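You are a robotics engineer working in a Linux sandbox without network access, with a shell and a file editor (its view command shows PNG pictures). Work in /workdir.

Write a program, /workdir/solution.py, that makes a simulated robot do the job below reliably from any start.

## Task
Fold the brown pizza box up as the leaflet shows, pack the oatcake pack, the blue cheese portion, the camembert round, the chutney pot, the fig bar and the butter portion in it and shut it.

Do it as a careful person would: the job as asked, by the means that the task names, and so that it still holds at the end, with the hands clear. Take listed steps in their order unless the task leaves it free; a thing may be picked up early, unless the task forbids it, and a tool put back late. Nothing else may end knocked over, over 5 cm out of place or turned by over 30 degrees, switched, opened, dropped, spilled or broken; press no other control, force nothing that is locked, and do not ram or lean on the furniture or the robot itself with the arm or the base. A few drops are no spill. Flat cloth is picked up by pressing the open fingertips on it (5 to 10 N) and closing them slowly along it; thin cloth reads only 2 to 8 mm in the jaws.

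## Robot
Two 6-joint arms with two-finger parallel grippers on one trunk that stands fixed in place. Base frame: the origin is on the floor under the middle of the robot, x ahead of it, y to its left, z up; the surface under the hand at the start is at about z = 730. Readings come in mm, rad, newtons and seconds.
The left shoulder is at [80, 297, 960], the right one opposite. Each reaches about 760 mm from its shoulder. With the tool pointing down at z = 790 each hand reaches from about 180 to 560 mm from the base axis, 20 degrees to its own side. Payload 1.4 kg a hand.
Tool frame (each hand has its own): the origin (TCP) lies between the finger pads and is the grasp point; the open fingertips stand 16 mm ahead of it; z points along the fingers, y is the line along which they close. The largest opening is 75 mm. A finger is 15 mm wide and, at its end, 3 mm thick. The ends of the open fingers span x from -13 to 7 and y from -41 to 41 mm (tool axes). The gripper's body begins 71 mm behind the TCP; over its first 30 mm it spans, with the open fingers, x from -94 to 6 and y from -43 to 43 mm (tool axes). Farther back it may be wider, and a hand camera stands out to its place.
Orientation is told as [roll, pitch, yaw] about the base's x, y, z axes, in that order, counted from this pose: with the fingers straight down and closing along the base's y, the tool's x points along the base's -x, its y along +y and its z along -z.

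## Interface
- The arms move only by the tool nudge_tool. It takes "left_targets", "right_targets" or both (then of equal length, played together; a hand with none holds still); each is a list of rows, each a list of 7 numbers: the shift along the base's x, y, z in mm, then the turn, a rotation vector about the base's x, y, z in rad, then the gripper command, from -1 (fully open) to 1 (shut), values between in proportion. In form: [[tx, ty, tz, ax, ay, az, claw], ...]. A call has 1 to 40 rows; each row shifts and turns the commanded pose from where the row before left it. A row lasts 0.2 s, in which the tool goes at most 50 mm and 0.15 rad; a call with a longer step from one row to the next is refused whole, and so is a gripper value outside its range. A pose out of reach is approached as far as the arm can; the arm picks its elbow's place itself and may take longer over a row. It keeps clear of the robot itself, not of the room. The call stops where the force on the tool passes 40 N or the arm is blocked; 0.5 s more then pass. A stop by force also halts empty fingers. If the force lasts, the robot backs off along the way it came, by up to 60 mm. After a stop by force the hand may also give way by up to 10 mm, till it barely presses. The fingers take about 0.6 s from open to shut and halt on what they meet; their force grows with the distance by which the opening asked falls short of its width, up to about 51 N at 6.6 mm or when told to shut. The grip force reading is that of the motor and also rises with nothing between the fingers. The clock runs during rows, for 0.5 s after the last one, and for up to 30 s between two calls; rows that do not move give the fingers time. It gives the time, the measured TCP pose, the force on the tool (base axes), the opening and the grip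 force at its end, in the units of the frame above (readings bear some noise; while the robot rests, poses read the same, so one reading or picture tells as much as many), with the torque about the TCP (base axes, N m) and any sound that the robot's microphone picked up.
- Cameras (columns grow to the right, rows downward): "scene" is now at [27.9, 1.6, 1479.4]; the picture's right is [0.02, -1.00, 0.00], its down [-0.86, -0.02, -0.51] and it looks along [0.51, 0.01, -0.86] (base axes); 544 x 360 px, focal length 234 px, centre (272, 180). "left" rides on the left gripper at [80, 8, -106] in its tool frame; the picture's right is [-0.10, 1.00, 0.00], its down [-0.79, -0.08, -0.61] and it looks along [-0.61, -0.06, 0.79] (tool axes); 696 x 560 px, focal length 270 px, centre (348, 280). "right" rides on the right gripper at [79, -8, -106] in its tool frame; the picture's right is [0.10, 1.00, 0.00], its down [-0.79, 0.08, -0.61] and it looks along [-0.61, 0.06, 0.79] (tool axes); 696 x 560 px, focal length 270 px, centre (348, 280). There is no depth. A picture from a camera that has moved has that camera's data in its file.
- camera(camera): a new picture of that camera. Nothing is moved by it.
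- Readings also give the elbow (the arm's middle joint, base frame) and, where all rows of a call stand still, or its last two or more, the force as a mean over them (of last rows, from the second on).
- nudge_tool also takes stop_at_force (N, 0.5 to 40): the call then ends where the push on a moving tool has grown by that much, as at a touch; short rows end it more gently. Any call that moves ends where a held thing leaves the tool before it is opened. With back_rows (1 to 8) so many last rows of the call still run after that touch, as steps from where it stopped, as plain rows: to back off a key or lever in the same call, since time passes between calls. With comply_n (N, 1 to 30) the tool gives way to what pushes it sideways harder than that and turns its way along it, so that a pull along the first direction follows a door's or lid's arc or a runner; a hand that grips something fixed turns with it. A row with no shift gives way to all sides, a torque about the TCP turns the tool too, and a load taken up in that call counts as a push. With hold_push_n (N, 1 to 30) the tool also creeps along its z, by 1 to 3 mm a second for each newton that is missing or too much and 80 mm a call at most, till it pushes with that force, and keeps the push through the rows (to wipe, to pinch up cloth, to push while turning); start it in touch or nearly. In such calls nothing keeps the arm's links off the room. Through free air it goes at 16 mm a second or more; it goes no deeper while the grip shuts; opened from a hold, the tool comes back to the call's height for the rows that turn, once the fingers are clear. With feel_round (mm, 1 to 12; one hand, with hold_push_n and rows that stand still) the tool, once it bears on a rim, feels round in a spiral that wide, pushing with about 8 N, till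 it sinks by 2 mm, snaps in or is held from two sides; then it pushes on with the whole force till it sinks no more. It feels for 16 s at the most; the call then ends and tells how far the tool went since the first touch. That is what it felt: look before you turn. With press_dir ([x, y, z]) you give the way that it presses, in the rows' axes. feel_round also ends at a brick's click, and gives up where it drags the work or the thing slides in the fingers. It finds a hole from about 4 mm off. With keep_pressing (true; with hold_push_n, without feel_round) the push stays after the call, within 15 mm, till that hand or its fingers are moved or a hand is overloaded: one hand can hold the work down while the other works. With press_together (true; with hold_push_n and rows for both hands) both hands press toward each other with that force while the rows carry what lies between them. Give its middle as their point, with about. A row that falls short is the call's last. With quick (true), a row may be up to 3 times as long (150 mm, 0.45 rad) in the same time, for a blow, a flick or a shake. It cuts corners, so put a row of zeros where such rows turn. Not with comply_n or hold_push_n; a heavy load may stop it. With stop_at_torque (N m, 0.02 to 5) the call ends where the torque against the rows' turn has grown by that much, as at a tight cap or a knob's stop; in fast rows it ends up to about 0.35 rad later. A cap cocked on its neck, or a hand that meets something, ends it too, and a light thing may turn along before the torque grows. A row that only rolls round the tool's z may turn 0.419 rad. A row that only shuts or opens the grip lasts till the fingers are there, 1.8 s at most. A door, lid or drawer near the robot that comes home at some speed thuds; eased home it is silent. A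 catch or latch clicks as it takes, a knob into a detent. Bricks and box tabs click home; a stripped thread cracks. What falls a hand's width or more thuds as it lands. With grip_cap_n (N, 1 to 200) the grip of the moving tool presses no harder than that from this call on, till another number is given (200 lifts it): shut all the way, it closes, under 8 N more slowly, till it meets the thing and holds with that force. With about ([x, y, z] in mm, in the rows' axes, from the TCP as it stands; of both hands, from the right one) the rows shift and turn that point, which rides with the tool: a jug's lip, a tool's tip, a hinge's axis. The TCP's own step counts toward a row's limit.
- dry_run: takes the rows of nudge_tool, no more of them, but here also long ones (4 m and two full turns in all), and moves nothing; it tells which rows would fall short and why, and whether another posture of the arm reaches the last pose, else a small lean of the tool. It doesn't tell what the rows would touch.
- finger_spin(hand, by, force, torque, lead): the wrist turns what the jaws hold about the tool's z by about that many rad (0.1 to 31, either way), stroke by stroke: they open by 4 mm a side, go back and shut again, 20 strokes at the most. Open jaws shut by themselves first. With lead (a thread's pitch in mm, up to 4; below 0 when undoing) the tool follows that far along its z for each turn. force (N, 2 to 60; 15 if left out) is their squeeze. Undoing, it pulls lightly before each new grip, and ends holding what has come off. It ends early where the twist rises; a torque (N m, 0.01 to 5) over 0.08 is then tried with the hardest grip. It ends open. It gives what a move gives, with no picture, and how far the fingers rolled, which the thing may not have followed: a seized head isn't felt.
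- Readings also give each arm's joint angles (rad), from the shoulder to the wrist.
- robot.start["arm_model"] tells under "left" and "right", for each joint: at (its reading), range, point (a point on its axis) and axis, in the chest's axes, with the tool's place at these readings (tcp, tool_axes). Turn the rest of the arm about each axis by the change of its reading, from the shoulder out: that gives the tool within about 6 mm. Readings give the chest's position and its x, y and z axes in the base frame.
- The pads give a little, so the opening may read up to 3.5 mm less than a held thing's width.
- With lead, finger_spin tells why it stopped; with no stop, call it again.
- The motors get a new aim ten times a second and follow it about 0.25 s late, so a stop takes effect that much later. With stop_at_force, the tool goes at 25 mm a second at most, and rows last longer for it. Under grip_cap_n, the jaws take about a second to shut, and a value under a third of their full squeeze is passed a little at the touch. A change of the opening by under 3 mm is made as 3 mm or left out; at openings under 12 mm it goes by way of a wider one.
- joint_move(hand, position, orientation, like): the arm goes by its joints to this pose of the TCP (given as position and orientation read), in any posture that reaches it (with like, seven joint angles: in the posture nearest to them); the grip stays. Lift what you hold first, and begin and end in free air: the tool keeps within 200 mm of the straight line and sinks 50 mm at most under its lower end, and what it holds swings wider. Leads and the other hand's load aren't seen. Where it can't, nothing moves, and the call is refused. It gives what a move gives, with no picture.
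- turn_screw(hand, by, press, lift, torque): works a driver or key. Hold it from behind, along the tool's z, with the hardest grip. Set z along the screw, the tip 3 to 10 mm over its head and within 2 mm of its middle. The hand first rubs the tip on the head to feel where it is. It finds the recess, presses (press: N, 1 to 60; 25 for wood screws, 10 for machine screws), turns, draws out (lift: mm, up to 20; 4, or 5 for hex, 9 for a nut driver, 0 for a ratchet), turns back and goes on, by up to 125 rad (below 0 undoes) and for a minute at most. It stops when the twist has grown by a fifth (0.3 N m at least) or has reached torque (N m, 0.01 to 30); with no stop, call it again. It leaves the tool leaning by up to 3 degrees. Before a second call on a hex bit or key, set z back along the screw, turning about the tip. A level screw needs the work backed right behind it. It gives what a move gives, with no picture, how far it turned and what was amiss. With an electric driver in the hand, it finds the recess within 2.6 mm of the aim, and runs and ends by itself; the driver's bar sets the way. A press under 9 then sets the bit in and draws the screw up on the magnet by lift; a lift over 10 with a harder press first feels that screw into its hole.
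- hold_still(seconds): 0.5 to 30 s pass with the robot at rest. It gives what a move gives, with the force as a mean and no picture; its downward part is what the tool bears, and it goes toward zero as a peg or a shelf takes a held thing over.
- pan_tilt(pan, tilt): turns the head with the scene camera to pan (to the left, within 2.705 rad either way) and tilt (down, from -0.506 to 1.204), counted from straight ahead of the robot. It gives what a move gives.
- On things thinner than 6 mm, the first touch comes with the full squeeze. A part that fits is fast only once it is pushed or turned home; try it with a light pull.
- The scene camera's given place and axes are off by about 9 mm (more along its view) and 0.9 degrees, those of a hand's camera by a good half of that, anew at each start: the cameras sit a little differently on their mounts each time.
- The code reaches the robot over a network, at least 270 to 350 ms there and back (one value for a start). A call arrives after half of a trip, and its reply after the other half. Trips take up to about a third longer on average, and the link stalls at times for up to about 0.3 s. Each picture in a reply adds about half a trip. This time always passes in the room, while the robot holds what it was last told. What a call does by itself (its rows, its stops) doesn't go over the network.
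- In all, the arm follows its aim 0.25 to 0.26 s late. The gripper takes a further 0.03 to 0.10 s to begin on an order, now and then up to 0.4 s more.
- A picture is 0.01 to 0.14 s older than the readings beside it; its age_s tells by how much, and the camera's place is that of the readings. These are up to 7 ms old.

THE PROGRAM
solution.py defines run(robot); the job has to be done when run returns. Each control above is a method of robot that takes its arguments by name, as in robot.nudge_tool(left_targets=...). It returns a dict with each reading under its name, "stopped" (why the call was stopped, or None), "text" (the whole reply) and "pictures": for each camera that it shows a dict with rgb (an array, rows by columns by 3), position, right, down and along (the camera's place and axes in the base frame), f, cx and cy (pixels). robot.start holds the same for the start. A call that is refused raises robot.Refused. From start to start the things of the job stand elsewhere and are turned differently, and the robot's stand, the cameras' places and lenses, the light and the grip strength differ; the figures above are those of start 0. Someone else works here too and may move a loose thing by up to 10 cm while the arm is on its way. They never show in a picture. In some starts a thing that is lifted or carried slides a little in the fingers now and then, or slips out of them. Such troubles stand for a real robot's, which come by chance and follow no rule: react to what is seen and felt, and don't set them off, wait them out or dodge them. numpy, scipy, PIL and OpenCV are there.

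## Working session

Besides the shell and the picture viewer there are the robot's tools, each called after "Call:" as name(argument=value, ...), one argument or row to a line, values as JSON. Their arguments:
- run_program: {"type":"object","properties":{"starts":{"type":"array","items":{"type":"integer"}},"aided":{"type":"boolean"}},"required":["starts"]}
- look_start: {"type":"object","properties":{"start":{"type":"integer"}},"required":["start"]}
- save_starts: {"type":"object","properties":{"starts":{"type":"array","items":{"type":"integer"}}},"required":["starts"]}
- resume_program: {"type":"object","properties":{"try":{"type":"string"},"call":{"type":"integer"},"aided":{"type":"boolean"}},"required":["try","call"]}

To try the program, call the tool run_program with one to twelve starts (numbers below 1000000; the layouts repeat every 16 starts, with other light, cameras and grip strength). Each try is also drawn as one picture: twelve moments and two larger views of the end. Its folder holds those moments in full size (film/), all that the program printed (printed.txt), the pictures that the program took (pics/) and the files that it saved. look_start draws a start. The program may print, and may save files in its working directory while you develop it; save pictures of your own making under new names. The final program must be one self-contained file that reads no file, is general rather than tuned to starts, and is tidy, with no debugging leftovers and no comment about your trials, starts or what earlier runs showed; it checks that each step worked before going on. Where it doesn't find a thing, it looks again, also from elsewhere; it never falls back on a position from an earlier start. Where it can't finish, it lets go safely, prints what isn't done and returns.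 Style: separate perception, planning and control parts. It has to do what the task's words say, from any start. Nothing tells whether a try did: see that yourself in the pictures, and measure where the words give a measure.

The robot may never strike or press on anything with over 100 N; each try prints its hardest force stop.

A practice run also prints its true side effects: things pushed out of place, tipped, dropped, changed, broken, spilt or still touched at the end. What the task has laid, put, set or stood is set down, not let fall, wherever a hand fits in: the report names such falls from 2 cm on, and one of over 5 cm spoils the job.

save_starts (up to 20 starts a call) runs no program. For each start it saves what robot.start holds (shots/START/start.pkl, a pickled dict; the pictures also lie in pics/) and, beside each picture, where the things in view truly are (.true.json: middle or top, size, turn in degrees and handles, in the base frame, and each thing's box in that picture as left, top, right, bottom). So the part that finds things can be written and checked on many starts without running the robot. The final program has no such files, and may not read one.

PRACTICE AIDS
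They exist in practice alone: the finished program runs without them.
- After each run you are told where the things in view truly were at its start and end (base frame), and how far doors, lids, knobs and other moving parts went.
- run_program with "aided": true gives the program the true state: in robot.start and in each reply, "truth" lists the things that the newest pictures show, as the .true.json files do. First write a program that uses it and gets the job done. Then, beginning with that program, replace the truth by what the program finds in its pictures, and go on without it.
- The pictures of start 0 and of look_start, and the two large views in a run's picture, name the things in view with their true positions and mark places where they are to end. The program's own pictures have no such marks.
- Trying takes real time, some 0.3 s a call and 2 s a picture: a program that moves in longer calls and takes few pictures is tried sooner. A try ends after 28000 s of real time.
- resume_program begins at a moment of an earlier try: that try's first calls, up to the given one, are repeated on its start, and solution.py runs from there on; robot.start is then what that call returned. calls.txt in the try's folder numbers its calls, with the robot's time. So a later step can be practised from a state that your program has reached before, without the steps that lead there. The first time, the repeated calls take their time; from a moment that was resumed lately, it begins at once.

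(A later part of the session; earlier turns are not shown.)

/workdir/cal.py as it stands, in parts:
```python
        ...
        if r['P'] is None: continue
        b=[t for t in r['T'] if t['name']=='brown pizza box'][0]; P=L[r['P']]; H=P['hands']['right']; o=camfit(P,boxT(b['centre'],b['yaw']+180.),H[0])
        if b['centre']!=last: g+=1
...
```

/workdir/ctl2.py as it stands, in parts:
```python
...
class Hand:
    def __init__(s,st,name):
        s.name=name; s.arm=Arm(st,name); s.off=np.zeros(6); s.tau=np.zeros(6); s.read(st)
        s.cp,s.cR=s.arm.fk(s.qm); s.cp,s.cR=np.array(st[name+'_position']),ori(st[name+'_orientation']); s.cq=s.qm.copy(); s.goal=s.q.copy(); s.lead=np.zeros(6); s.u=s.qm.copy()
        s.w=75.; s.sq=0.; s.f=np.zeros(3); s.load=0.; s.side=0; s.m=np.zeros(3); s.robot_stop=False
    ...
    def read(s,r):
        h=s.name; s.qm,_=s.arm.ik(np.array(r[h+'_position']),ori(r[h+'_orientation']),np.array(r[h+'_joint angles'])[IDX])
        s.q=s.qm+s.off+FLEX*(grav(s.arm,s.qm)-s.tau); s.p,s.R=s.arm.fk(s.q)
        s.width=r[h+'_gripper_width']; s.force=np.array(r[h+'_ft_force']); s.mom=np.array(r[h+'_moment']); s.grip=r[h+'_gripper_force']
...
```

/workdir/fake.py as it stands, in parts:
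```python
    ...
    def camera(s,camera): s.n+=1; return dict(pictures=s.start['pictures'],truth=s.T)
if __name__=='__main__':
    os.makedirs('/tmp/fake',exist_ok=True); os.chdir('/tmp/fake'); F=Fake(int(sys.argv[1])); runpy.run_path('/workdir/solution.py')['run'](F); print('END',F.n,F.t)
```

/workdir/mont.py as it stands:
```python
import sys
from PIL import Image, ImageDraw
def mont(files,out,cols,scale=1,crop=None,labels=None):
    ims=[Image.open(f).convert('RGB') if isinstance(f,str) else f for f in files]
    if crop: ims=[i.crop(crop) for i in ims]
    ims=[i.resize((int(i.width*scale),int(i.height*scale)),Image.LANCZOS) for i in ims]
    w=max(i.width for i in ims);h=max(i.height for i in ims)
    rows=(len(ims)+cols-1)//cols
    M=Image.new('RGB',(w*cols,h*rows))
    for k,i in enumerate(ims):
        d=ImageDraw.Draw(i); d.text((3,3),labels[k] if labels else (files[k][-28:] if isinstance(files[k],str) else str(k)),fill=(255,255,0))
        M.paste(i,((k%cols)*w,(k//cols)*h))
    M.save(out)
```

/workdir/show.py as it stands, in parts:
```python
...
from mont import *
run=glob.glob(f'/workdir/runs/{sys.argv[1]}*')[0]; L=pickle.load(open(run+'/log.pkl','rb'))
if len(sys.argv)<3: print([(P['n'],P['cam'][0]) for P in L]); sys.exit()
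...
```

View /workdir/v/m.png

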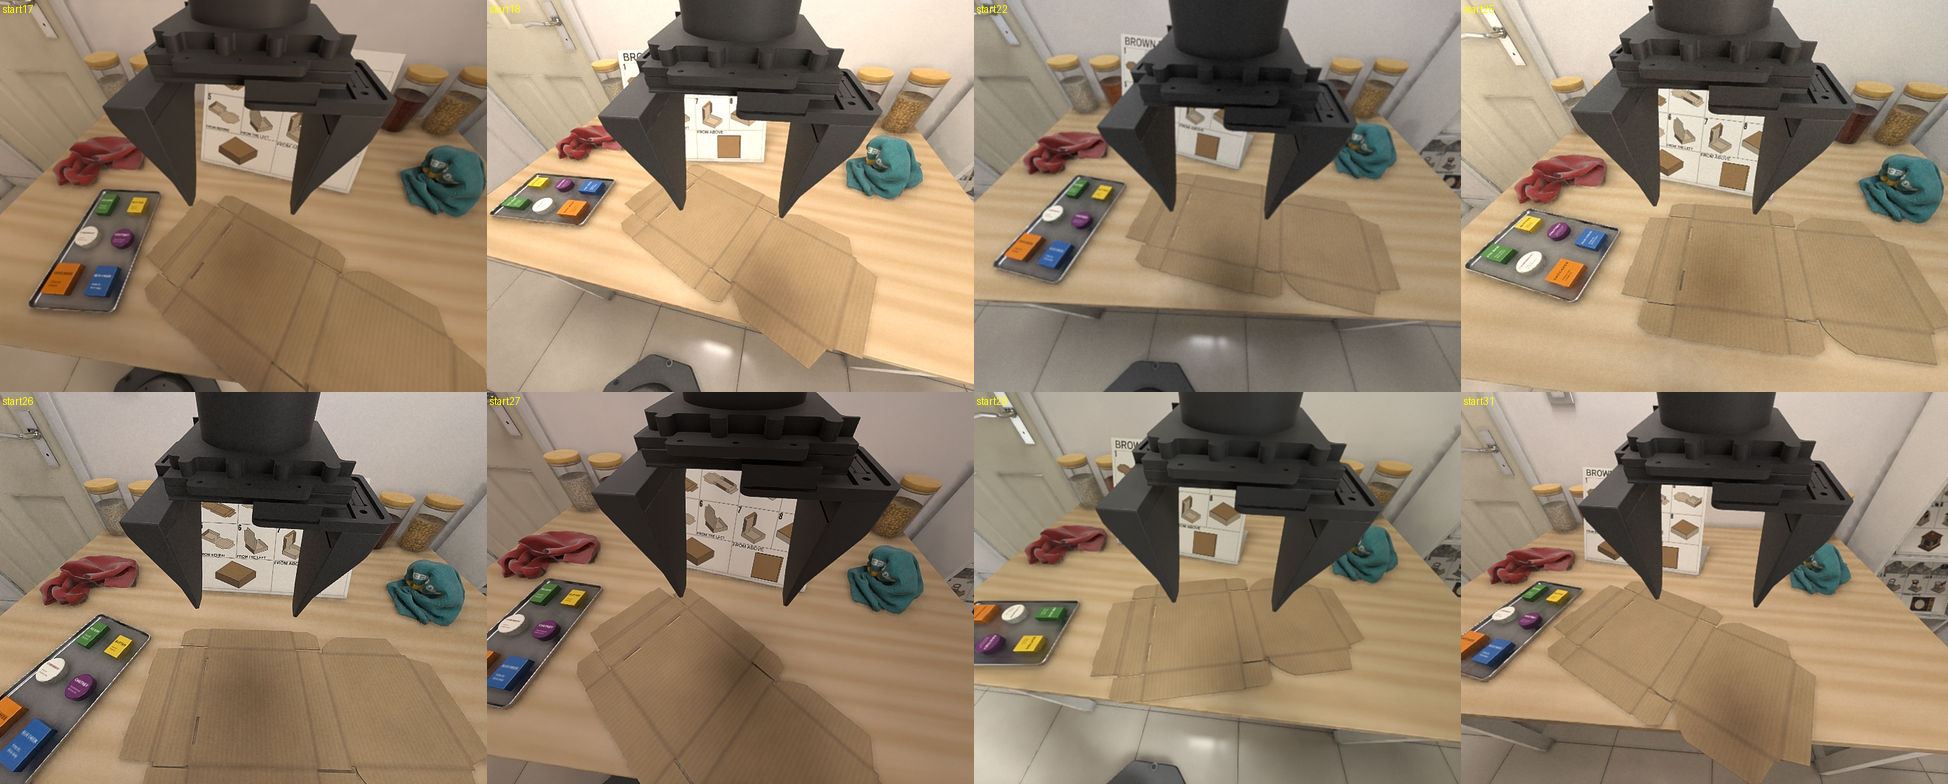

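View /workdir/v/m2.png

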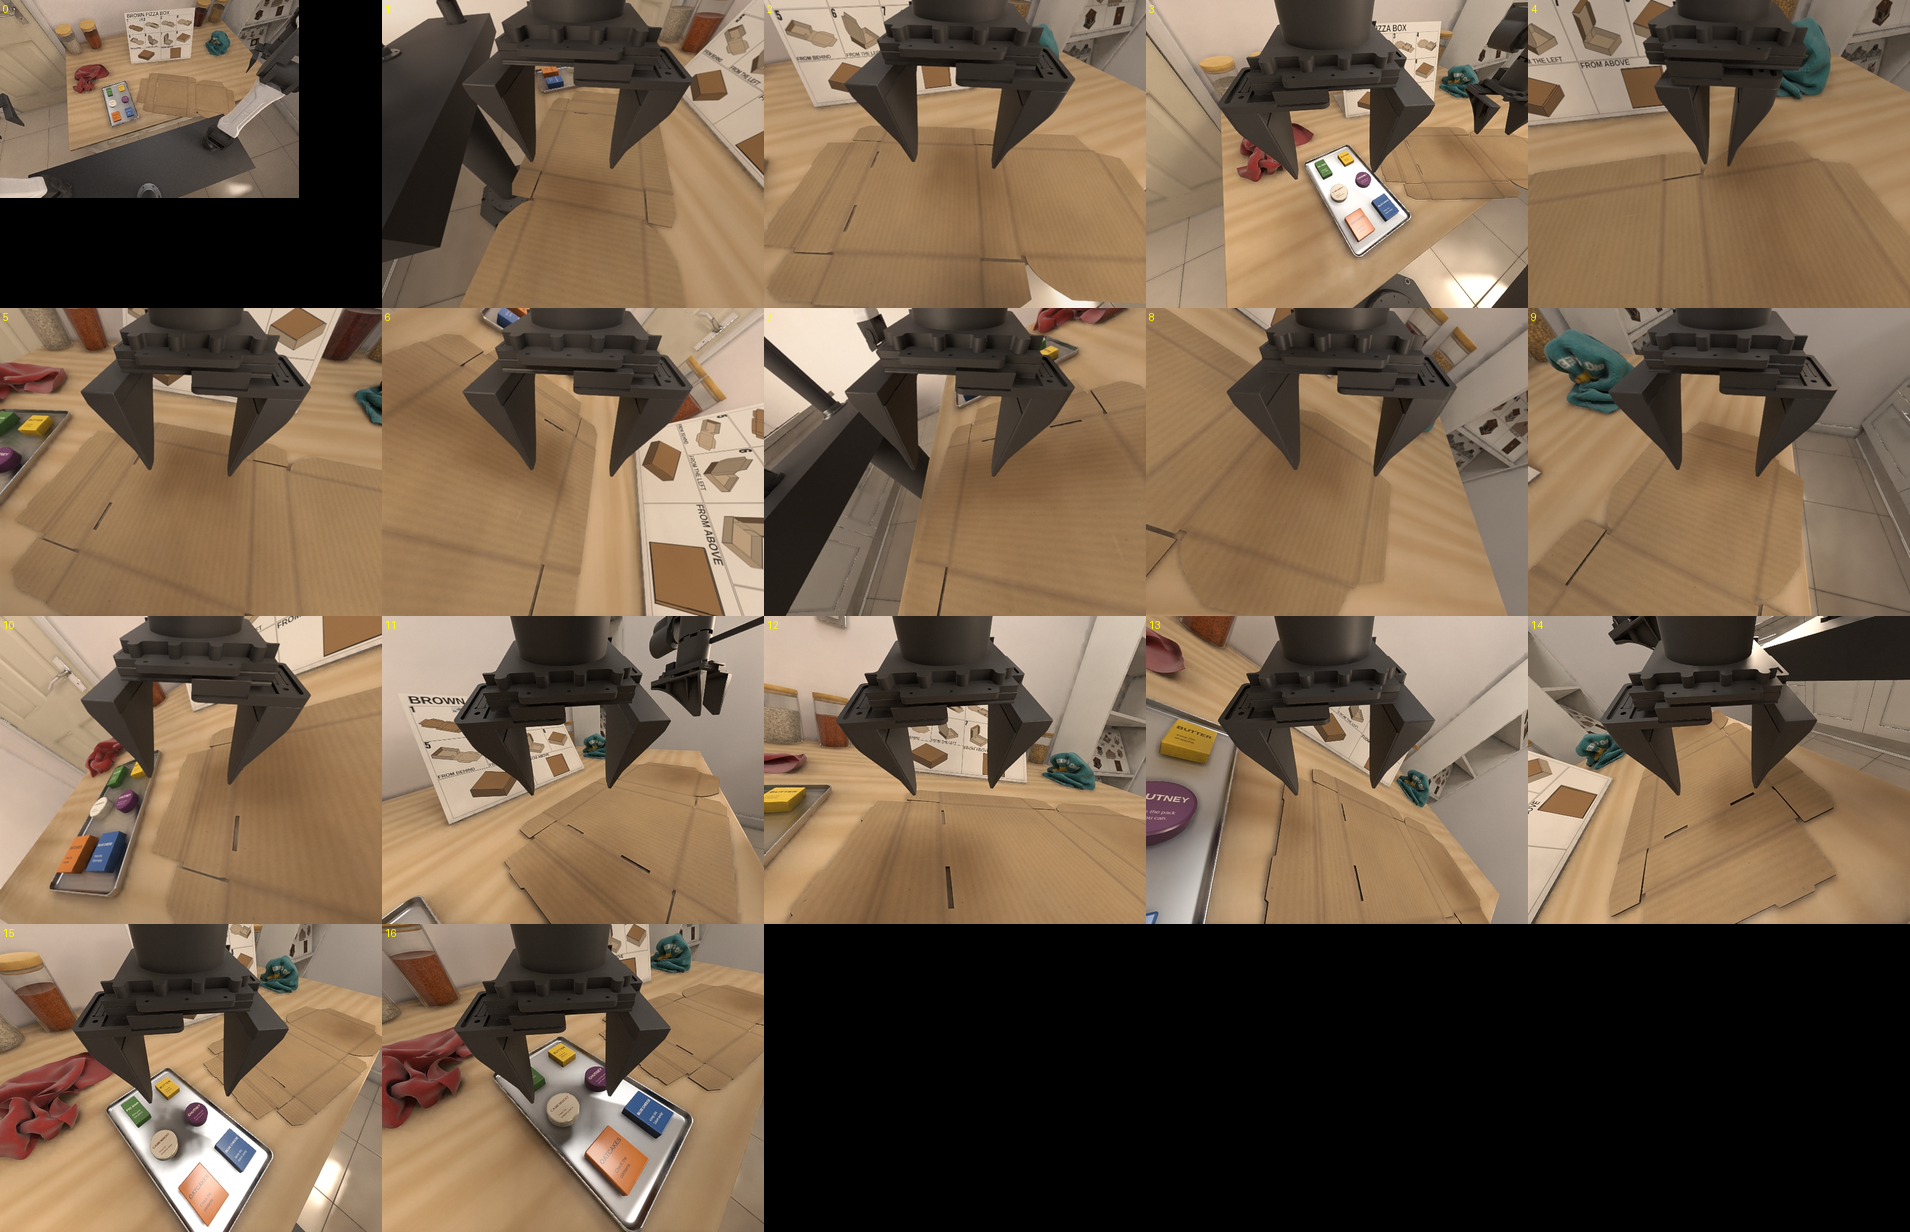

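```bash
mkdir -p /workdir/src && cd /workdir/src && cat > a_geom.py <<'E'
"""Fold the pizza box, pack the six foods in it and shut it.

Parts: geometry (arms and box), perception (pictures to estimates), control (estimates to rows for
the arms) and planning (the leaflet's steps, each one checked before the next).
Units are mm, N and degrees, except for joint angles and rotation vectors (rad).
"""
import cv2
import numpy as np
from scipy.ndimage import gaussian_filter1d
from scipy.spatial.transform import Rotation

# ====================================================================================== geometry

TABLE = 730.0
EX, EY, UP = np.eye(3)
DOWN_POSE = np.diag([-1.0, 1.0, -1.0])
JOINTS = [0, 1, 3, 4, 5, 6]
rad, deg, norm = np.radians, np.degrees, np.linalg.norm


def sin(angle):
    return np.sin(rad(angle))


def cos(angle):
    return np.cos(rad(angle))


def unit(v):
    return np.asarray(v, float) / max(norm(v), 1e-9)


def cross(a, b):
    return np.stack([a[..., 1] * b[..., 2] - a[..., 2] * b[..., 1],
                     a[..., 2] * b[..., 0] - a[..., 0] * b[..., 2],
                     a[..., 0] * b[..., 1] - a[..., 1] * b[..., 0]], -1)


def spin(vector):
    """Rotation matrix of a rotation vector."""
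    return cv2.Rodrigues(np.asarray(vector, float))[0]


def turn(axis, angle):
    return spin(unit(axis) * rad(angle))


def turn_between(start, end):
    return Rotation.from_matrix(end @ start.T).as_rotvec()


def tool_axes(along, closing):
    """Tool orientation with the fingers pointing `along` and closing along `closing`."""
    z = unit(along)
    y = unit(closing - z * (closing @ z))
    return np.c_[cross(y, z), y, z]


def upright(yaw):
    """Fingers straight down; the hand's camera looks toward the heading `yaw`."""
    return turn(UP, yaw) @ DOWN_POSE


def tip_offset(finger, width):
    """A fingertip in the tool frame: finger is -1 or 1, or 0 for the middle between both."""
    return np.array([0, finger * width / 2, 16.0])


class Arm:
    """Kinematics of one arm, from the model that the robot gives."""

    def __init__(self, start, name):
        model, chest = start['arm_model'][name], np.array(start['chest position'])
        self.home = np.array(model['at'])[JOINTS]
        self.low, self.high = np.array(model['range'])[JOINTS].T
        self.points = np.array(model['point'])[JOINTS] + chest
        self.axes = np.array([unit(a) for a in np.array(model['axis'])[JOINTS]])
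        self.tcp = np.array(model['tcp']) + chest
        self.tool = Rotation.from_matrix(np.array(model['tool_axes']).T).as_matrix()

    def chain(self, q):
        """TCP position and orientation, and a point and the axis of each joint."""
        R, shift, points, axes = np.eye(3), np.zeros(3), np.empty((6, 3)), np.empty((6, 3))
        for i, (point, axis) in enumerate(zip(self.points, self.axes)):
            points[i], axes[i] = R @ point + shift, R @ axis
            R = R @ spin(axis * (q[i] - self.home[i]))
            shift = points[i] - R @ point
        return R @ self.tcp + shift, R @ self.tool, points, axes

    def pose(self, q):
        return self.chain(q)[:2]

    def follow(self, p, R, q, margin=0.0):
        """Joint angles near q for the pose, and how far they fall short of it."""
        scale = np.array([1, 1, 1, 150, 150, 150.0])
        for _ in range(40):
            at, facing, points, axes = self.chain(q)
            error = np.r_[p - at, turn_between(facing, R)] * scale
            if norm(error) < 0.02:
                break
            J = np.vstack([cross(axes, at - points).T, axes.T]) * scale[:, None]
            step = np.linalg.solve(J.T @ J + 25 * np.eye(6), J.T @ error)
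            new = np.clip(q + step * min(1, 0.4 / abs(step).max()), self.low + margin, self.high - margin)
            if abs(new - q).max() < 1e-5:
                break
            q = new
        return q, norm(error)

    def solve(self, p, R, margin=0.0):
        heading = np.arctan2(*(p - self.points[0])[1::-1])
        for roll in (0, -1.4, 1.4):
            q, short = self.follow(p, R, np.array([heading, 0.8, 1.4, 0.8, 1.57, roll]), margin)
            if short < 0.1:
                return q
        return None

    def gravity(self, q):
        """Joint torques from the arm's own weight, N m."""
        p, R, points, axes = self.chain(q)
        centres = np.array([(points[1] + points[2]) / 2, (points[2] + points[3]) / 2,
                            (points[3] + points[4]) / 2, points[5], p + R @ [-30, 0, -80]])
        weights = 9.81e-3 * np.array([1.4, 1.0, 0.45, 0.4, 0.75]) * (np.arange(2, 7) > np.arange(6)[:, None])
        levers = cross(centres - points[:, None], -UP) * axes[:, None]
        return (levers.sum(2) * weights).sum(1)

    def spheres(self, q, width):
        """The arm and gripper as spheres: rows of x, y, z, radius."""
        p, R, points, axes = self.chain(q)
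        along = np.linspace(0, 1, 7)[:, None]
        wrist = points[5] + axes[5] * ((points[4] - points[5]) @ axes[5])
        motor = unit(points[4] - wrist)
        links = np.r_[points[1] + (points[2] - points[1]) * along, points[2] + (points[3] - points[2]) * along,
                      [wrist, wrist + 45 * motor, (wrist + points[3]) / 2 + 40 * motor]]
        hand = [(-44, 0, -125, 34), (-44, 0, -90, 34), (92, 0, -118, 24), (45, 0, -130, 14), (0, 0, -135, 14)]
        for s in (-1, 1):
            hand += [(-70, 35 * s, -87, 25), (-15, 35 * s, -87, 25)]
            hand += [(x, s * (width / 2 + y), z, r) for x, y, z, r in
                     ((0, 0, 8, 9), (-8, 2, -12, 16), (-20, 5, -40, 26), (-60, 12, -60, 20), (-15, 12, -60, 20))]
        hand = np.array(hand)
        return np.r_[np.c_[links, [45] * 14 + [38] * 3], np.c_[p + hand[:, :3] @ R.T, hand[:, 3]]]


# The blank, flat, in the box frame: origin under the middle of the base, Y toward the front wall,
# X away from the robot. A panel's outline begins and ends on its crease.
CARD = 3.0


def mirrored(half):
    return half + [(-x, y) for x, y in half[::-1]]


def blank_panels():
    panels = {
        'base': (None, mirrored([(94, -99.2), (94, 99)])),
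        'front': ('base', mirrored([(95.3, 99), (95.3, 148)])),
        'rim': ('front', mirrored([(91.5, 148), (91.5, 154.8)])),
        'inner': ('rim', mirrored([(91.3, 154.8), (88.5, 201.5), (69, 201.5), (69, 204.3), (35, 204.3), (35, 201.5)])),
        'back': ('base', mirrored([(94.5, -99.2), (94.5, -148.2)])),
        'lid': ('back', mirrored([(89.6, -148.2), (89.6, -336.5)])),
        'flap': ('lid', mirrored([(85, -336.5), (72.5, -378)]))}
    halves = {
        'side': ('base', [(94, -95.9), (143.2, -95.9), (143.2, 95.4), (94, 95.4)]),
        'front ear': ('side', [(97.5, 95.4), (97.5, 155.3), (131.5, 155.3), (141.5, 134.5), (141.5, 95.4)]),
        'back ear': ('side', [(97.5, -95.9), (97.5, -153.5), (131, -153.5), (141.5, -133), (141.5, -95.9)]),
        'wing': ('lid', [(89.6, -154.5), (99, -157), (110.5, -167), (122, -182), (131, -199), (131, -315), (89.6, -330)])}
    for where, sign in (('near ', -1), ('far ', 1)):
        for name, (parent, outline) in halves.items():
            panels[where + name] = (where + parent if parent == 'side' else parent, [(sign * x, y) for x, y in outline])
    return panels


class Panel:
    def __init__(self, name, parent, outline):
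        self.name, self.parent = name, parent
        self.outline = np.c_[outline, np.full(len(outline), CARD / 2)]
        self.hinge = (self.outline[0] + self.outline[-1]) / 2
        self.out = cross(unit(self.outline[0] - self.outline[-1]), UP)
        self.out *= np.sign(self.out @ (self.outline.mean(0) - self.hinge))
        self.axis = cross(self.out, UP)
        self.length = ((self.outline - self.hinge) @ self.out).max()


PANELS = {name: Panel(name, *data) for name, data in blank_panels().items()}
NAMES = list(PANELS)


def rides_on(name, other):
    return name is not None and (name == other or rides_on(PANELS[name].parent, other))


RIDES = np.array([[rides_on(a, b) for b in NAMES] for a in NAMES])


def panel_poses(place, angles):
    """Rotation and shift of each panel, for the box's place (x, y, yaw) and its crease angles."""
    turns, shifts = [turn(UP, place[2])], [np.array([place[0], place[1], TABLE])]
    for panel, angle in zip(list(PANELS.values())[1:], angles[1:]):
        parent = NAMES.index(panel.parent)
        turns.append(turns[parent] @ turn(panel.axis, angle))
        shifts.append(shifts[parent] + (turns[parent] - turns[-1]) @ panel.hinge)
    return np.array(turns), np.array(shifts)
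E
cat > b_see.py <<'E'


# ==================================================================================== perception

def edge_samples(spacing=12.0):
    """Points along all cut edges and creases of the blank."""
    rows = []
    for index, panel in enumerate(PANELS.values()):
        corners = panel.outline
        winding = np.sign(cross(corners, np.roll(corners, -1, 0))[:, 2].sum())
        for k, (a, b) in enumerate(zip(corners, np.roll(corners, -1, 0))):
            count, along = int(round(norm(b - a) / spacing)), unit(b - a)
            for t in (np.arange(count) + 0.5) / max(count, 1):
                point, crease = a + (b - a) * t, k == len(corners) - 1
                joined = any(child.parent == panel.name and abs((point - child.hinge) @ child.out) < 0.7
                             and abs(along @ child.out) < 0.1 for child in PANELS.values())
                if panel.parent and not joined:
                    rows.append([index, crease, *point, *along, *(winding * cross(along, UP))])
    rows = np.array(rows)
    return rows[:, 0].astype(int), rows[:, 1] > 0, rows[:, 2:5], rows[:, 5:8], rows[:, 8:11]


EDGE_PANEL, EDGE_IS_CREASE, EDGE_POINT, EDGE_ALONG, EDGE_OUT = edge_samples()
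HULLS = [cv2.convexHull(p.outline[:, :2].astype('f4'))[:, 0] for p in PANELS.values()]


class Camera:
    def __init__(self, picture, position, axes):
        self.f, self.centre = picture['f'], np.array([picture['cx'], picture['cy']]) - 0.5
        self.position, self.axes = position, axes

    def project(self, points):
        local = (points - self.position) @ self.axes
        depth = np.maximum(local[..., 2:], 1e-3)
        return self.centre + self.f * local[..., :2] / depth, depth[..., 0]

    def on_plane(self, pixels, height):
        rays = np.concatenate([(pixels - self.centre) / self.f, np.ones_like(pixels[..., :1])], -1) @ self.axes.T
        return self.position + rays * (height - self.position[2]) / np.minimum(rays[..., 2:], -1e-3)


class Shot:
    """A hand camera's picture, with the arm's state and a mask of what the robot doesn't cover."""

    def __init__(self, picture, name, arm, read, joints, width, other_spheres):
        self.picture, self.name, self.arm, self.joints = picture, name, arm, joints
        self.rgb = np.asarray(picture['rgb'])
        self.grey = cv2.GaussianBlur(np.log(self.rgb.astype('f4').mean(2) + 6), (0, 0), 0.7)
        p, R = arm.pose(read)
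        axes = Rotation.from_matrix(np.array([picture[k] for k in ('right', 'down', 'along')]).T).as_matrix()
        self.mount, self.mount_axes = R.T @ (picture['position'] - p), R.T @ axes
        self.width, self.other_spheres = width, other_spheres
        self.clear = None

    def mask_robot(self, camera, tool):
        covered = np.zeros(self.grey.shape, 'u1')
        parts = [[(x, y, z) for x in (-94, 10) for y in (-56, 56) for z in (-66, -135)]]
        for s in (-1, 1):
            parts.append([(x, s * (self.width / 2 + y), z) for z, low, thick in ((16, -6, 3), (-15, -30, 10), (-65, -94, 32))
                          for x in (low, 7) for y in (0, thick)])
        for part in parts:
            pixels, _ = camera.project(tool[0] + np.array(part) @ tool[1].T)
            cv2.fillConvexPoly(covered, cv2.convexHull(np.clip(pixels, -5e3, 5e3).astype('i4')), 1)
        for (u, v), depth, radius in zip(*camera.project(self.other_spheres[:, :3]), self.other_spheres[:, 3]):
            if depth > 40 and max(abs(u), abs(v)) < 5e3:
                cv2.circle(covered, (int(u), int(v)), int(1.2 * radius * camera.f / depth), 1, -1)
        self.clear = cv2.erode(1 - covered, np.ones((15, 15)), borderValue=0).astype('f4')


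def lookup(image, pixels):
    flat = np.clip(pixels, -9, 5e3).astype('f4').reshape(len(pixels), -1, 2)
    values = cv2.remap(image, flat, None, cv2.INTER_LINEAR, borderMode=cv2.BORDER_REPLICATE)
    return values.reshape(pixels.shape[:-1] + image.shape[2:])


def hidden_by_box(points, eye, turns, shifts, own=-1, ignore=()):
    """Which points have a panel between them and the eye."""
    hidden = np.zeros(len(points), bool)
    for k, hull in enumerate(HULLS):
        if NAMES[k] not in ignore:
            local, start = (points - shifts[k]) @ turns[k], (eye - shifts[k]) @ turns[k]
            height = (local[:, 2] - CARD / 2) * np.sign(start[2] - CARD / 2)
            share = (CARD / 2 - start[2]) / np.where(height < 0, local[:, 2] - start[2], 1)
            crossing = start[:2] + (local[:, :2] - start[:2]) * share[:, None]
            sides, offsets = np.roll(hull, -1, 0) - hull, crossing[:, None] - hull
            inside = (sides[:, 0] * offsets[..., 1] - sides[:, 1] * offsets[..., 0]) / norm(sides, axis=1) > 0.3
            hidden |= (height < -1) & inside.all(1) & (own != k)
    return hidden


class Edges:
    """The box's edges as a camera would see them, and the traces of edges in the picture across each."""

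    def __init__(self, camera, place, angles, ignore=(), only=None):
        self.camera = camera
        self.turns, self.shifts = turns, shifts = panel_poses(place, angles)
        R, angle = turns[EDGE_PANEL], np.asarray(angles)[EDGE_PANEL]
        middle, along, out = (np.einsum('nij,nj->ni', R, v) for v in (EDGE_POINT, EDGE_ALONG, EDGE_OUT))
        middle += shifts[EDGE_PANEL]
        sight = camera.position - middle
        face = np.sign((sight * R[:, :, 2]).sum(1))
        inset = EDGE_IS_CREASE * (face > 0) * CARD / 2 * np.tan(rad(np.clip(angle, 0, 120) / 2))
        points = middle + R[:, :, 2] * (face * CARD / 2)[:, None] - out * inset[:, None]
        wanted = np.array([n not in ignore and (only is None or rides_on(n, only)) for n in NAMES])[EDGE_PANEL]
        lifted = points + R[:, :, 2] * face[:, None] * 0.5 - out * EDGE_IS_CREASE[:, None]
        keep = wanted & (camera.project(points)[1] > 25)
        keep[keep] = ~hidden_by_box(lifted[keep], camera.position, turns, shifts, EDGE_PANEL[keep], ignore)
        self.panel, self.points, self.along = EDGE_PANEL[keep], points[keep], along[keep]
        self.soft = (EDGE_IS_CREASE & (angle < 14))[keep]
        self.pixels, self.depth = camera.project(self.points)
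        self.stroke = camera.project(self.points + self.along)[0] - self.pixels
        across = camera.project(self.points + out[keep])[0] - self.pixels
        self.normal = self.stroke[:, ::-1] * [1, -1] / (norm(self.stroke, axis=1)[:, None] + 1e-9)
        scale = (across * self.normal).sum(1)
        self.normal *= np.where(scale < 0, -1, 1)[:, None]
        self.step = np.where(self.soft, np.clip(0.55 * abs(scale), 0.45, 1.5), 0.6)
        cut_face_seen = (sight * out).sum(1) > 0.25 * norm(sight, axis=1)
        self.darkens = (cut_face_seen & ~EDGE_IS_CREASE)[keep]

    def trace(self, shot, reach):
        """Peaks of edge strength (0 to 1) within `reach` steps to either side of each sample."""
        offsets = np.arange(-reach - 16, reach + 17)
        line = self.pixels[:, None] + self.normal[:, None] * (self.step[:, None] * offsets)[..., None]
        length = norm(self.stroke, axis=1, keepdims=True) + 1e-9
        taps = (self.stroke * np.clip(6 * length, 3, 14) / length)[:, None] * np.linspace(-1, 1, 9)[:, None]
        profile = lookup(shot.grey, line[:, :, None] + taps[:, None]).mean(2)
        clear = lookup(shot.clear, line) > 0.5
        slope = gaussian_filter1d(profile, 1.7, order=1) * 6
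        sharp = abs(slope) - 0.7 * abs(gaussian_filter1d(profile, 8, order=1)) * 6
        sharp *= np.where(self.darkens[:, None] & (slope > 0), 0.25, 1)
        valley = gaussian_filter1d(profile, 8) - gaussian_filter1d(profile, 3.2)
        valley -= 2.5 * abs(gaussian_filter1d(profile, 6, order=1))
        strength = np.where(self.soft[:, None], valley / 0.012, sharp / 0.05)
        peak = (strength > np.roll(strength, 1, 1)) & (strength >= np.roll(strength, -1, 1)) & (strength > 0) & clear
        self.peaks = (peak * strength ** 2 / (1 + strength ** 2))[:, 16:-16]
        self.clear = clear[:, 16:-16]
        return self

    def support(self, blur):
        """For each sample and offset: how much edge lies near, and where its middle is."""
        offsets = np.arange(self.peaks.shape[1]) - self.peaks.shape[1] // 2
        weight, moment = (gaussian_filter1d(v, blur, mode='constant') * blur * 2.5 for v in (self.peaks, self.peaks * offsets))
        return weight, moment / (weight + 1e-9)

    def gradient(self):
        """How many steps each sample moves across itself for a twist (turn, shift) of its panel."""
        camera = self.camera
        slant = ((self.pixels - camera.centre) * self.normal).sum(1, keepdims=True)
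        push = np.c_[camera.f * self.normal, -slant] @ camera.axes.T / (self.depth * self.step)[:, None]
        return np.c_[cross(self.points, push), push]


def evidence(weight, clear):
    """Log odds that a sample lies on an edge of the box."""
    return np.log(0.35 + 2.6 * np.minimum(weight, 1)) * clear


def twists(points, axes):
    return np.c_[axes, cross(points, axes)]


class Belief:
    """Gaussian estimate of each arm's joint offsets and camera mount, the box's place and its creases."""

    ARM = {'right': slice(0, 12), 'left': slice(12, 24)}
    PLACE, ANGLES, JITTER = slice(24, 27), slice(27, 27 + len(NAMES)), slice(-6, None)

    def __init__(self):
        arm = [rad(2.0)] * 6 + [rad(0.45)] * 3 + [3.0] * 3
        self.jitter = np.array([rad(0.15)] * 3 + [0.5] * 3)
        self.cov = np.diag(np.r_[arm, arm, np.ones(3), np.full(len(NAMES), 1e-3), self.jitter] ** 2)
        self.mean = np.zeros(len(self.cov))
        self.random = np.random.default_rng(0)

    place = property(lambda self: self.mean[self.PLACE])
    angles = property(lambda self: self.mean[self.ANGLES])

    def offsets(self, name):
        return self.mean[self.ARM[name]][:6]

    def angle(self, name):
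        return self.angles[NAMES.index(name)]

    def reset(self, where, values, spread):
        self.mean[where] = values
        self.cov[where, :] = self.cov[:, where] = 0
        index = np.arange(len(self.mean))[where]
        self.cov[index, index] = np.square(spread)

    def set_angle(self, name, value, spread):
        self.reset(self.ANGLES.start + NAMES.index(name), value, spread)

    def loosen(self, shift, yaw):
        """The box may have moved by about this much."""
        self.cov[self.PLACE, self.PLACE] += np.diag([shift, shift, yaw]) ** 2

    def camera(self, shot, mean=None):
        """The camera's estimated pose, the tool's, and the twists of the camera by the state's parts."""
        mean = self.mean if mean is None else mean
        arm, jitter = mean[self.ARM[shot.name]], mean[self.JITTER]
        p, R, points, axes = shot.arm.chain(shot.joints + arm[:6])
        position = p + R @ (shot.mount + arm[9:] + jitter[3:])
        camera = Camera(shot.picture, position, R @ spin(arm[6:9] + jitter[:3]) @ shot.mount_axes)
        mount = np.r_[twists(position, R.T), np.c_[np.zeros((3, 3)), R.T]]
        return camera, (p, R), np.r_[twists(points, axes), mount]

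    def jacobian(self, shot, edges, mean):
        gradient, moves = edges.gradient(), self.camera(shot, mean)[2]
        J = np.zeros((len(gradient), len(mean)))
        J[:, self.ARM[shot.name]] = -gradient @ moves.T
        J[:, self.JITTER] = -gradient @ moves[6:].T
        J[:, self.PLACE] = np.c_[gradient[:, 3:5], gradient @ rad(twists(edges.shifts[:1], UP[None])[0])]
        hinges, axes = (np.einsum('nij,nj->ni', edges.turns, [getattr(p, k) for p in PANELS.values()]) for k in ('hinge', 'axis'))
        creases = gradient @ rad(twists(hinges + edges.shifts, axes)).T * RIDES[edges.panel]
        J[:, self.ANGLES.start + 1:self.ANGLES.stop] = creases[:, 1:]
        return J

    def match(self, shot, mean, spread, tries, ignore=()):
        """Slide the edge model onto the picture from many starting points around `mean`.

        `spread` scales their scatter. Gives the best one's score, state and covariance, and the share of
        the edges in view that were found."""
        edges = Edges(self.camera(shot, mean)[0], mean[self.PLACE], mean[self.ANGLES], ignore)
        if len(edges.points) < 10:
            return -np.inf, mean, self.cov, 0.0
        root = np.linalg.cholesky(self.cov + 1e-12 * np.eye(len(mean)))
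        J = self.jacobian(shot, edges, mean) @ root
        inside = (abs(edges.pixels - edges.camera.centre) < edges.camera.centre + 20).all(1)
        basis = np.linalg.svd(J * inside[:, None], full_matrices=False)[2][:12]
        A, prior = J @ basis.T, np.linalg.solve(root, self.mean - mean)
        width = np.median(norm(A[inside], axis=1)) * spread if inside.any() else 0
        reach = int(np.clip(4 * width, 14, 130))
        edges.trace(shot, reach)
        states = self.random.normal(size=(tries, len(basis))) * spread * (np.arange(tries) > 0)[:, None]
        rows, outer = np.arange(len(A)), (A[:, :, None] * A[:, None]).reshape(len(A), -1)
        for blur in np.repeat([b for b in (12, 7, 4) if b < 0.6 * width] + [2.5, 1.7], 3):
            weight, middle = edges.support(blur)
            index = np.clip(np.rint(states @ A.T).astype(int) + reach, 0, 2 * reach)
            trust = weight[rows, index] / (weight[rows, index] + 0.25) / (blur + 1) ** 2 * inside
            information = (trust @ outer).reshape(tries, len(basis), -1) + np.eye(len(basis))
            states = np.linalg.solve(information, ((trust * middle[rows, index]) @ A + basis @ prior)[..., None])[..., 0]
        index = np.clip(np.rint(states @ A.T).astype(int) + reach, 0, 2 * reach)
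        scores = evidence(weight[rows, index], edges.clear[rows, index]).sum(1) - ((states - basis @ prior) ** 2).sum(1)
        best = scores.argmax()
        state = prior + basis.T @ (states[best] - basis @ prior)
        cov = root @ (np.eye(len(mean)) + basis.T @ (np.linalg.inv(information[best]) - np.eye(len(basis))) @ basis) @ root.T
        seen = edges.clear[rows, index[best]]
        found = (weight[rows, index[best]][seen] > 0.3).sum() / max(seen.sum(), 25)
        return scores[best], mean + root @ state, cov, found

    def settle(self, shot, mean, spread=1.2, tries=150, ignore=()):
        for k in range(3):
            score, mean, cov, found = self.match(shot, mean, spread * (1, 0.25, 0)[k], (tries, 20, 1)[k], ignore)
        return score, mean, cov, found

    def accept(self, mean, cov):
        self.mean, self.cov = mean, cov
        self.reset(self.JITTER, 0, self.jitter)
        for arm in self.ARM.values():
            self.cov[arm, arm] += np.diag([rad(0.03)] * 6 + [0] * 6) ** 2

    def rough_places(self, shot, xs, ys, yaws, count):
        """The likeliest places of the box on a grid, by the picture's edges of each direction."""
        maps = []
        for heading in np.arange(12) * 15:
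            u, v = np.meshgrid(np.arange(-9, 10), np.arange(-9, 10))
            along, across = u * cos(heading) + v * sin(heading), v * cos(heading) - u * sin(heading)
            bell = np.exp(-along ** 2 / 40 - across ** 2 / 4.5)
            kernels = (bell * across, bell * (across ** 2 - (bell * across ** 2).sum() / bell.sum()))
            step, valley = (cv2.filter2D(shot.grey, -1, (2 * k / abs(k).sum()).astype('f4')) for k in kernels)
            for strength in (abs(step) / 0.05, np.maximum(valley - 0.5 * abs(step), 0) / 0.02):
                near = cv2.dilate(strength ** 2 / (1 + strength ** 2) * shot.clear, np.ones((9, 9)))
                maps.append((near - cv2.GaussianBlur(near, (0, 0), 16)) * shot.clear)
        maps, camera, results = np.array(maps), self.camera(shot)[0], []
        shifts = np.array([(x, y, 0) for x in xs for y in ys])
        for yaw in yaws:
            edges = Edges(camera, (xs.mean(), ys.mean(), yaw), self.angles)
            points = edges.points[::2] + (shifts - shifts.mean(0))[:, None]
            pixels = camera.project(points)[0]
            stroke = camera.project(points + edges.along[::2])[0] - pixels
            layer = np.rint(deg(np.arctan2(stroke[..., 1], stroke[..., 0])) / 15).astype(int) % 12 * 2 + edges.soft[::2]
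            u, v = np.clip(pixels, 0, np.array(shot.grey.shape[::-1]) - 1).astype(int).T
            results.append(np.c_[shifts[:, :2], np.full(len(shifts), yaw), maps[layer.T, v, u].sum(0)])
        results, places = np.concatenate(results), []
        for _ in range(count):
            places.append(results[results[:, 3].argmax(), :3])
            results = results[(abs(results[:, :3] - places[-1]) > (20, 20, 7)).any(1)]
        return places

    def find(self, shot, xs, ys, yaws):
        """Search a wide area for the box; gives the share of its edges that were found."""
        shot.mask_robot(*self.camera(shot)[:2])
        results, mean, cov = [], self.mean, self.cov
        for place in self.rough_places(shot, xs, ys, yaws, 4):
            self.mean, self.cov = mean.copy(), cov.copy()
            self.reset(self.PLACE, place, (25, 25, 5))
            results.append(self.settle(shot, self.mean, 0.6, 400))
        self.mean, self.cov = mean, cov
        score, mean, cov, found = max(results, key=lambda r: r[0])
        if found > 0.5:
            self.accept(mean, cov)
        return found

    def scan(self, shot, mean, name, angles):
        """The angle at which a panel's edges fit the picture best, and their evidence."""
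        camera, scores = self.camera(shot, mean)[0], []
        for angle in angles:
            trial = mean[self.ANGLES].copy()
            trial[NAMES.index(name)] = angle
            edges = Edges(camera, mean[self.PLACE], trial, only=name)
            scores.append(evidence(edges.trace(shot, 8).support(3.0)[0][:, 8], edges.clear[:, 8]).sum() if len(edges.points) else 0)
        return angles[np.argmax(scores)], max(scores)

    def track(self, shot, unknown=None):
        """Update from a picture. `unknown` maps panels to the range in which their angle is sought."""
        shot.mask_robot(*self.camera(shot)[:2])
        unknown = unknown or {}
        ignore = [n for n in NAMES if any(rides_on(n, other) for other in unknown)]
        score, mean, cov, found = self.settle(shot, self.mean, ignore=ignore)
        if unknown:
            for name, (low, high) in unknown.items():
                angle, _ = self.scan(shot, mean, name, np.arange(low, high + 1, 2.5))
                self.set_angle(name, angle, 4)
                mean[self.ANGLES.start + NAMES.index(name)] = angle
            score, mean, cov, found = self.settle(shot, mean, 0.1, 20)
        self.score = score
        if found > 0.45:
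            self.accept(mean, cov)
        return found
E
cd /workdir; cat > t1.py <<'E'
import pickle,glob,sys,time
exec(open('src/a_geom.py').read()+open('src/b_see.py').read())
from PIL import Image
from mont import mont
np.set_printoptions(precision=1,suppress=True,linewidth=200)
FLEX=rad([.2,.03,.11,.4,.32,.3])
st=pickle.load(open('shots/3/start.pkl','rb')); ARMS={h:Arm(st,h) for h in('left','right')}
def shot(P,B):
    h=P['cam']; o='left' if h=='right' else 'right'; q,tau,w=P['hands'][h]; qo,_,wo=P['hands'][o]; A=ARMS[h]
    return Shot(P,h,A,q,q+FLEX*(A.gravity(q)-tau),w,ARMS[o].spheres(qo+B.offsets(o),wo))
def draw(s,B,sc=1):
    cam=B.camera(s)[0]; e=Edges(cam,B.place,B.angles).trace(s,8); w=e.support(2.)[0][:,8]
    im=cv2.resize((s.rgb*(.6+.4*s.clear[...,None])).astype('u1'),None,fx=sc,fy=sc,interpolation=cv2.INTER_CUBIC)
    for p,v,c in zip(e.pixels,w,e.clear[:,8]):
        if abs(p).max()<2000: cv2.circle(im,tuple(int(x) for x in ((p+.5)*sc-.5)*16),int(16*1.3),(0,255,0) if v>.3 else (255,0,0) if c else (0,0,255),-1,cv2.LINE_AA,4)
    return Image.fromarray(im).rotate(180)
def tbox(P):
    for t in P['truth']:
        if t['name']=='brown pizza box': return np.r_[t['centre'][:2],(t['yaw'])%360-180]
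    return np.full(3,np.nan)
if __name__=='__main__':
  ims=[]
  for r in sorted(glob.glob('runs/051*'+(sys.argv[1] if len(sys.argv)>1 else ''))):
    L=pickle.load(open(r+'/log.pkl','rb')); B=Belief(); print(r)
    for i,P in enumerate(L):
        if P['cam']=='scene': continue
        s=shot(P,B); t=time.time(); before=B.place.copy()
        if i==1: f=B.find(s,np.arange(330,640,8.),np.arange(-400,0,8.),np.arange(-45,30,3.)); B.score=0
        elif i==6:
            B.reset(B.PLACE,tbox(L[7])+[8,-8,2],(15,15,4)); f=B.track(s)
        else: f=B.track(s)
        if len(sys.argv)>1: ims.append(draw(s,B))
        if len(sys.argv)>1 or i in(1,18) or f<.7: print(i,P['cam'][0],f'{f:.2f} {B.score:.0f} {time.time()-t:.1f}s',B.place-tbox(P),deg(B.mean[B.ARM[P['cam']]][:9]),B.mean[B.ARM[P['cam']]][9:])
  if ims: mont(ims,'v/m.png',5,.56)
E
python3 t1.py 17
```

```text
runs/051_start17
1 r 0.85 0 2.2s [-1.6 -2.5 -0.7] [-0.  -0.2 -0.   1.4  0.3  0.   0.   0.   0. ] [-0.2  0.  -0.8]
2 r 0.87 108 0.1s [-13.8   0.5  -2.6] [ 0.3 -1.2  1.2  2.   0.   2.2  0.1 -0.3  0.1] [ 2.7 -0.5  1.4]
3 r 0.87 156 0.1s [-13.7   1.4  -1.6] [ 0.5 -1.2  1.4  1.6 -0.1  1.4  0.  -0.1  0.1] [ 3.3 -1.7  0. ]
4 l 0.87 122 0.2s [-12.9  -2.   -1.8] [ 0.7 -1.8 -0.6 -0.5 -0.5 -2.7  0.  -0.1  0.1] [0.7 0.7 0. ]
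6 r 0.97 86 0.2s [-9.3 -4.1 -1.3] [-0.1  0.3 -0.4  2.1 -0.2  0.5  0.  -0.1  0.1] [ 3.7 -2.1 -0.2]
7 r 0.84 99 0.1s [-10.1  -3.5  -1.6] [-0.1  0.1 -0.1  2.  -0.1  0.5 -0.  -0.2  0.1] [ 4.1 -2.4 -0.4]
8 r 0.89 58 0.1s [-12.7  -6.3  -1.5] [-0.7 -0.2 -0.1  2.2 -0.1 -0.2  0.  -0.   0. ] [ 5.1 -1.8  1.3]
9 r 0.88 71 0.1s [-12.6  -5.8  -1.5] [-0.6 -0.2 -0.1  2.1 -0.  -0.1 -0.   0.1  0.1] [ 5.1 -1.9  0.9]
10 r 0.86 59 0.1s [-13.4  -7.2  -1.6] [-0.8 -0.2  0.1  2.  -0.1 -0.2 -0.1  0.1  0.1] [ 5.3 -2.   0.6]
11 r 0.92 73 0.0s [-13.6  -7.1  -1.6] [-0.8 -0.2  0.2  2.  -0.2 -0.2  0.   0.1  0.1] [ 5.3 -2.   0.4]
12 r 0.80 39 0.0s [-13.9  -7.3  -1.5] [-0.9 -0.2  0.3  1.9 -0.1 -0.3  0.1  0.1  0. ] [ 5.1 -1.8  0.1]
13 l 0.87 157 0.1s [-13.8 -11.9  -2.3] [ 1.7 -0.5 -0.6 -1.3 -0.3 -1.9  0.1 -0.5  0.1] [ 1.4 -0.8 -6.4]
14 l 0.89 125 0.1s [-13.8 -13.1  -2.5] [ 1.8 -0.3 -0.8 -1.4 -0.4 -2.   0.1 -0.5  0.1] [ 0.4  0.3 -6.9]
15 l 0.85 153 0.1s [-13.8 -13.8  -2.6] [ 1.7 -0.3 -0.6 -1.8 -0.6 -2.3 -0.  -0.3  0.2] [-0.1 -1.  -8. ]
16 l 0.86 96 0.1s [-13.7 -14.6  -2.7] [ 1.6 -0.3 -0.4 -2.  -0.7 -2.3 -0.  -0.3  0.2] [-0.6 -2.4 -7.3]
17 l 0.92 142 0.1s [-13.8 -13.2  -2.4] [ 1.6 -0.5  0.3 -2.4 -0.5 -2.2 -0.  -0.3  0.2] [-0.7 -2.4 -8.4]
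18 l 0.85 81 0.1s [-13.8 -13.   -2.4] [ 1.6 -0.4  0.1 -2.2 -0.5 -2.1 -0.1 -0.3  0.2] [-0.5 -2.5 -9. ]
```

```bash
cd /workdir; cp v/m.png v/m2.png; python3 t1.py; cat cal.py | head -40
```

```text
runs/051_start17
1 r 0.85 0 2.4s [-1.6 -2.5 -0.7] [-0.  -0.2 -0.   1.4  0.3  0.   0.   0.   0. ] [-0.2  0.  -0.8]
18 l 0.85 81 0.0s [-13.8 -13.   -2.4] [ 1.6 -0.4  0.1 -2.2 -0.5 -2.1 -0.1 -0.3  0.2] [-0.5 -2.5 -9. ]
runs/051_start18
1 r 0.95 0 2.2s [13.3 -8.1 -5.4] [ 0.8 -0.9 -0.8  0.  -1.8 -0.1 -0.1 -0.  -0. ] [-0.2  0.2 -0.5]
18 l 0.81 19 0.0s [  7.8 -19.7  -1.6] [ 1.8 -0.3 -1.5 -3.6  0.2 -0.6 -0.  -0.1  0.3] [ 0.8 -5.9 -0.5]
runs/051_start22
1 r 0.89 0 2.2s [-6.5  2.7  2.9] [-0.5 -2.  -0.7  2.9 -0.1 -0.  -0.   0.1  0. ] [-0.1 -0.2 -1.9]
18 l 0.92 52 0.1s [-4.3 -3.2 -0.5] [ 0.8 -0.2 -0.6 -0.3  1.7  2.2 -0.1  0.5 -0. ] [-4.6 -2.3  4.1]
runs/051_start25
1 r 0.95 0 2.3s [14.  -1.8  0.3] [-0.1 -0.7 -0.6 -2.  -0.4  0.  -0.  -0.1  0. ] [ 0.4 -0.1  0.8]
18 l 0.82 41 0.0s [11.9  5.2  0.3] [-1.   0.7 -1.6 -0.1  1.1  0.2  0.1 -0.5 -0.2] [-6.1  3.7  4.7]
runs/051_start26
1 r 0.94 0 2.4s [18.  -7.3  2.6] [ 0.2 -1.9 -1.2 -3.2  1.6  0.3  0.1 -0.2  0. ] [1.  0.2 1.2]
18 l 0.86 96 0.0s [21.2  9.5  1.9] [-1.8  0.2 -1.2  0.2  1.5  2.6  0.3  0.1 -0.1] [ 6.2 -1.1 -1.4]
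runs/051_start27
1 r 0.87 0 2.2s [ 6.8 -4.1  0.1] [ 0.7 -0.2 -0.3 -1.   2.4  0.1  0.1 -0.  -0. ] [0.2 0.3 0.4]
16 l 0.70 40 0.0s [1.9 2.9 1.1] [-0.8 -0.2 -0.4  0.4  0.9 -1.   0.4  0.1  0.1] [-1.5  0.2  3.1]
18 l 0.91 62 0.0s [1.2 5.3 1.3] [-1.  -0.4  0.3  0.2  0.7 -0.9  0.4 -0.1  0.1] [-0.8 -0.7  1.5]
runs/051_start28
1 r 0.90 0 2.2s [  7.4 -21.6  -1.2] [-1.4 -1.  -0.6 -0.3  0.8  0.   0.  -0.   0. ] [ 0.1 -0.5 -0.1]
18 l 0.78 31 0.0s [ 5.6 -1.4 -0.3] [-0.5 -0.3 -0.5 -1.6 -0.3  0.8  1.   0.3 -0.1] [ 1.1  1.  -3.1]
runs/051_start31
1 r 0.92 0 2.3s [6.3 6.3 2.5] [ 0.5 -1.4 -0.8 -1.9  0.1 -0.5 -0.  -0.1 -0. ] [ 0.6 -0.   0.6]
18 l 0.89 48 0.0s [10.3  1.2  0.1] [ 0.7 -0.2 -1.6 -1.7  2.2 -2.4 -0.1 -0.2  0.1] [ 5.   0.1 -5.9]
from kin import *
from fitc import *
import warnings; warnings.simplefilter('ignore')
np.set_printoptions(precision=2,suppress=True,linewidth=190)
def camfit(P,Bx,tip):
    R0,t0=camRt(P); best=None
    for dx in(0,-3,3):
      for dy in(0,-3,3):
        dR=Rot.from_rotvec(np.radians([dx,dy,0])).as_matrix()
        try: o=fit(P,Bx,R0@dR.T,tip+dR@(t0-tip))
        except Exception: continue
        if o[2]>10 and(best is None or o[2]/(o[3]+.1)>best[2]/(best[3]+.1)): best=o
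    return best
if __name__=='__main__':
    out=[]; st=start(3); A={h:Arm(st,h) for h in('left','right')}
    L=pickle.load(open('runs/005_start3/log.pkl','rb'))
    for P in L:
        h=P['cam']
        if h=='scene': continue
        H=P['hands'][h]; o=camfit(P,boxT([419,-136],1.5),H[0])
        if o: out.append(dict(h=h,q=H[2],lead=H[3],f=np.zeros(3),R0=camRt(P)[0],t0=camRt(P)[1],R=o[0],t=o[1],n=o[2],e=o[3],g=0))
    D=pickle.load(open('runs/021_start3/D.pkl','rb')); L=pickle.load(open('runs/021_start3/log.pkl','rb')); g=0; last=None
    for r in D:
        if r['P'] is None: continue
        b=[t for t in r['T'] if t['name']=='brown pizza box'][0]; P=L[r['P']]; H=P['hands']['right']; o=camfit(P,boxT(b['centre'],b['yaw']+180.),H[0])
        if b['centre']!=last: g+=1
        last=b['centre']; out.append(dict(h='right',q=H[2],lead=H[3],f=r['f'],R0=camRt(P)[0],t0=camRt(P)[1],R=o[0],t=o[1],n=o[2],e=o[3],g=g))
    pickle.dump(out,open('cal3.pkl','wb'))
    print([(o['h'][0],int(o['n']),round(float(o['e']),2)) for o in out])
```

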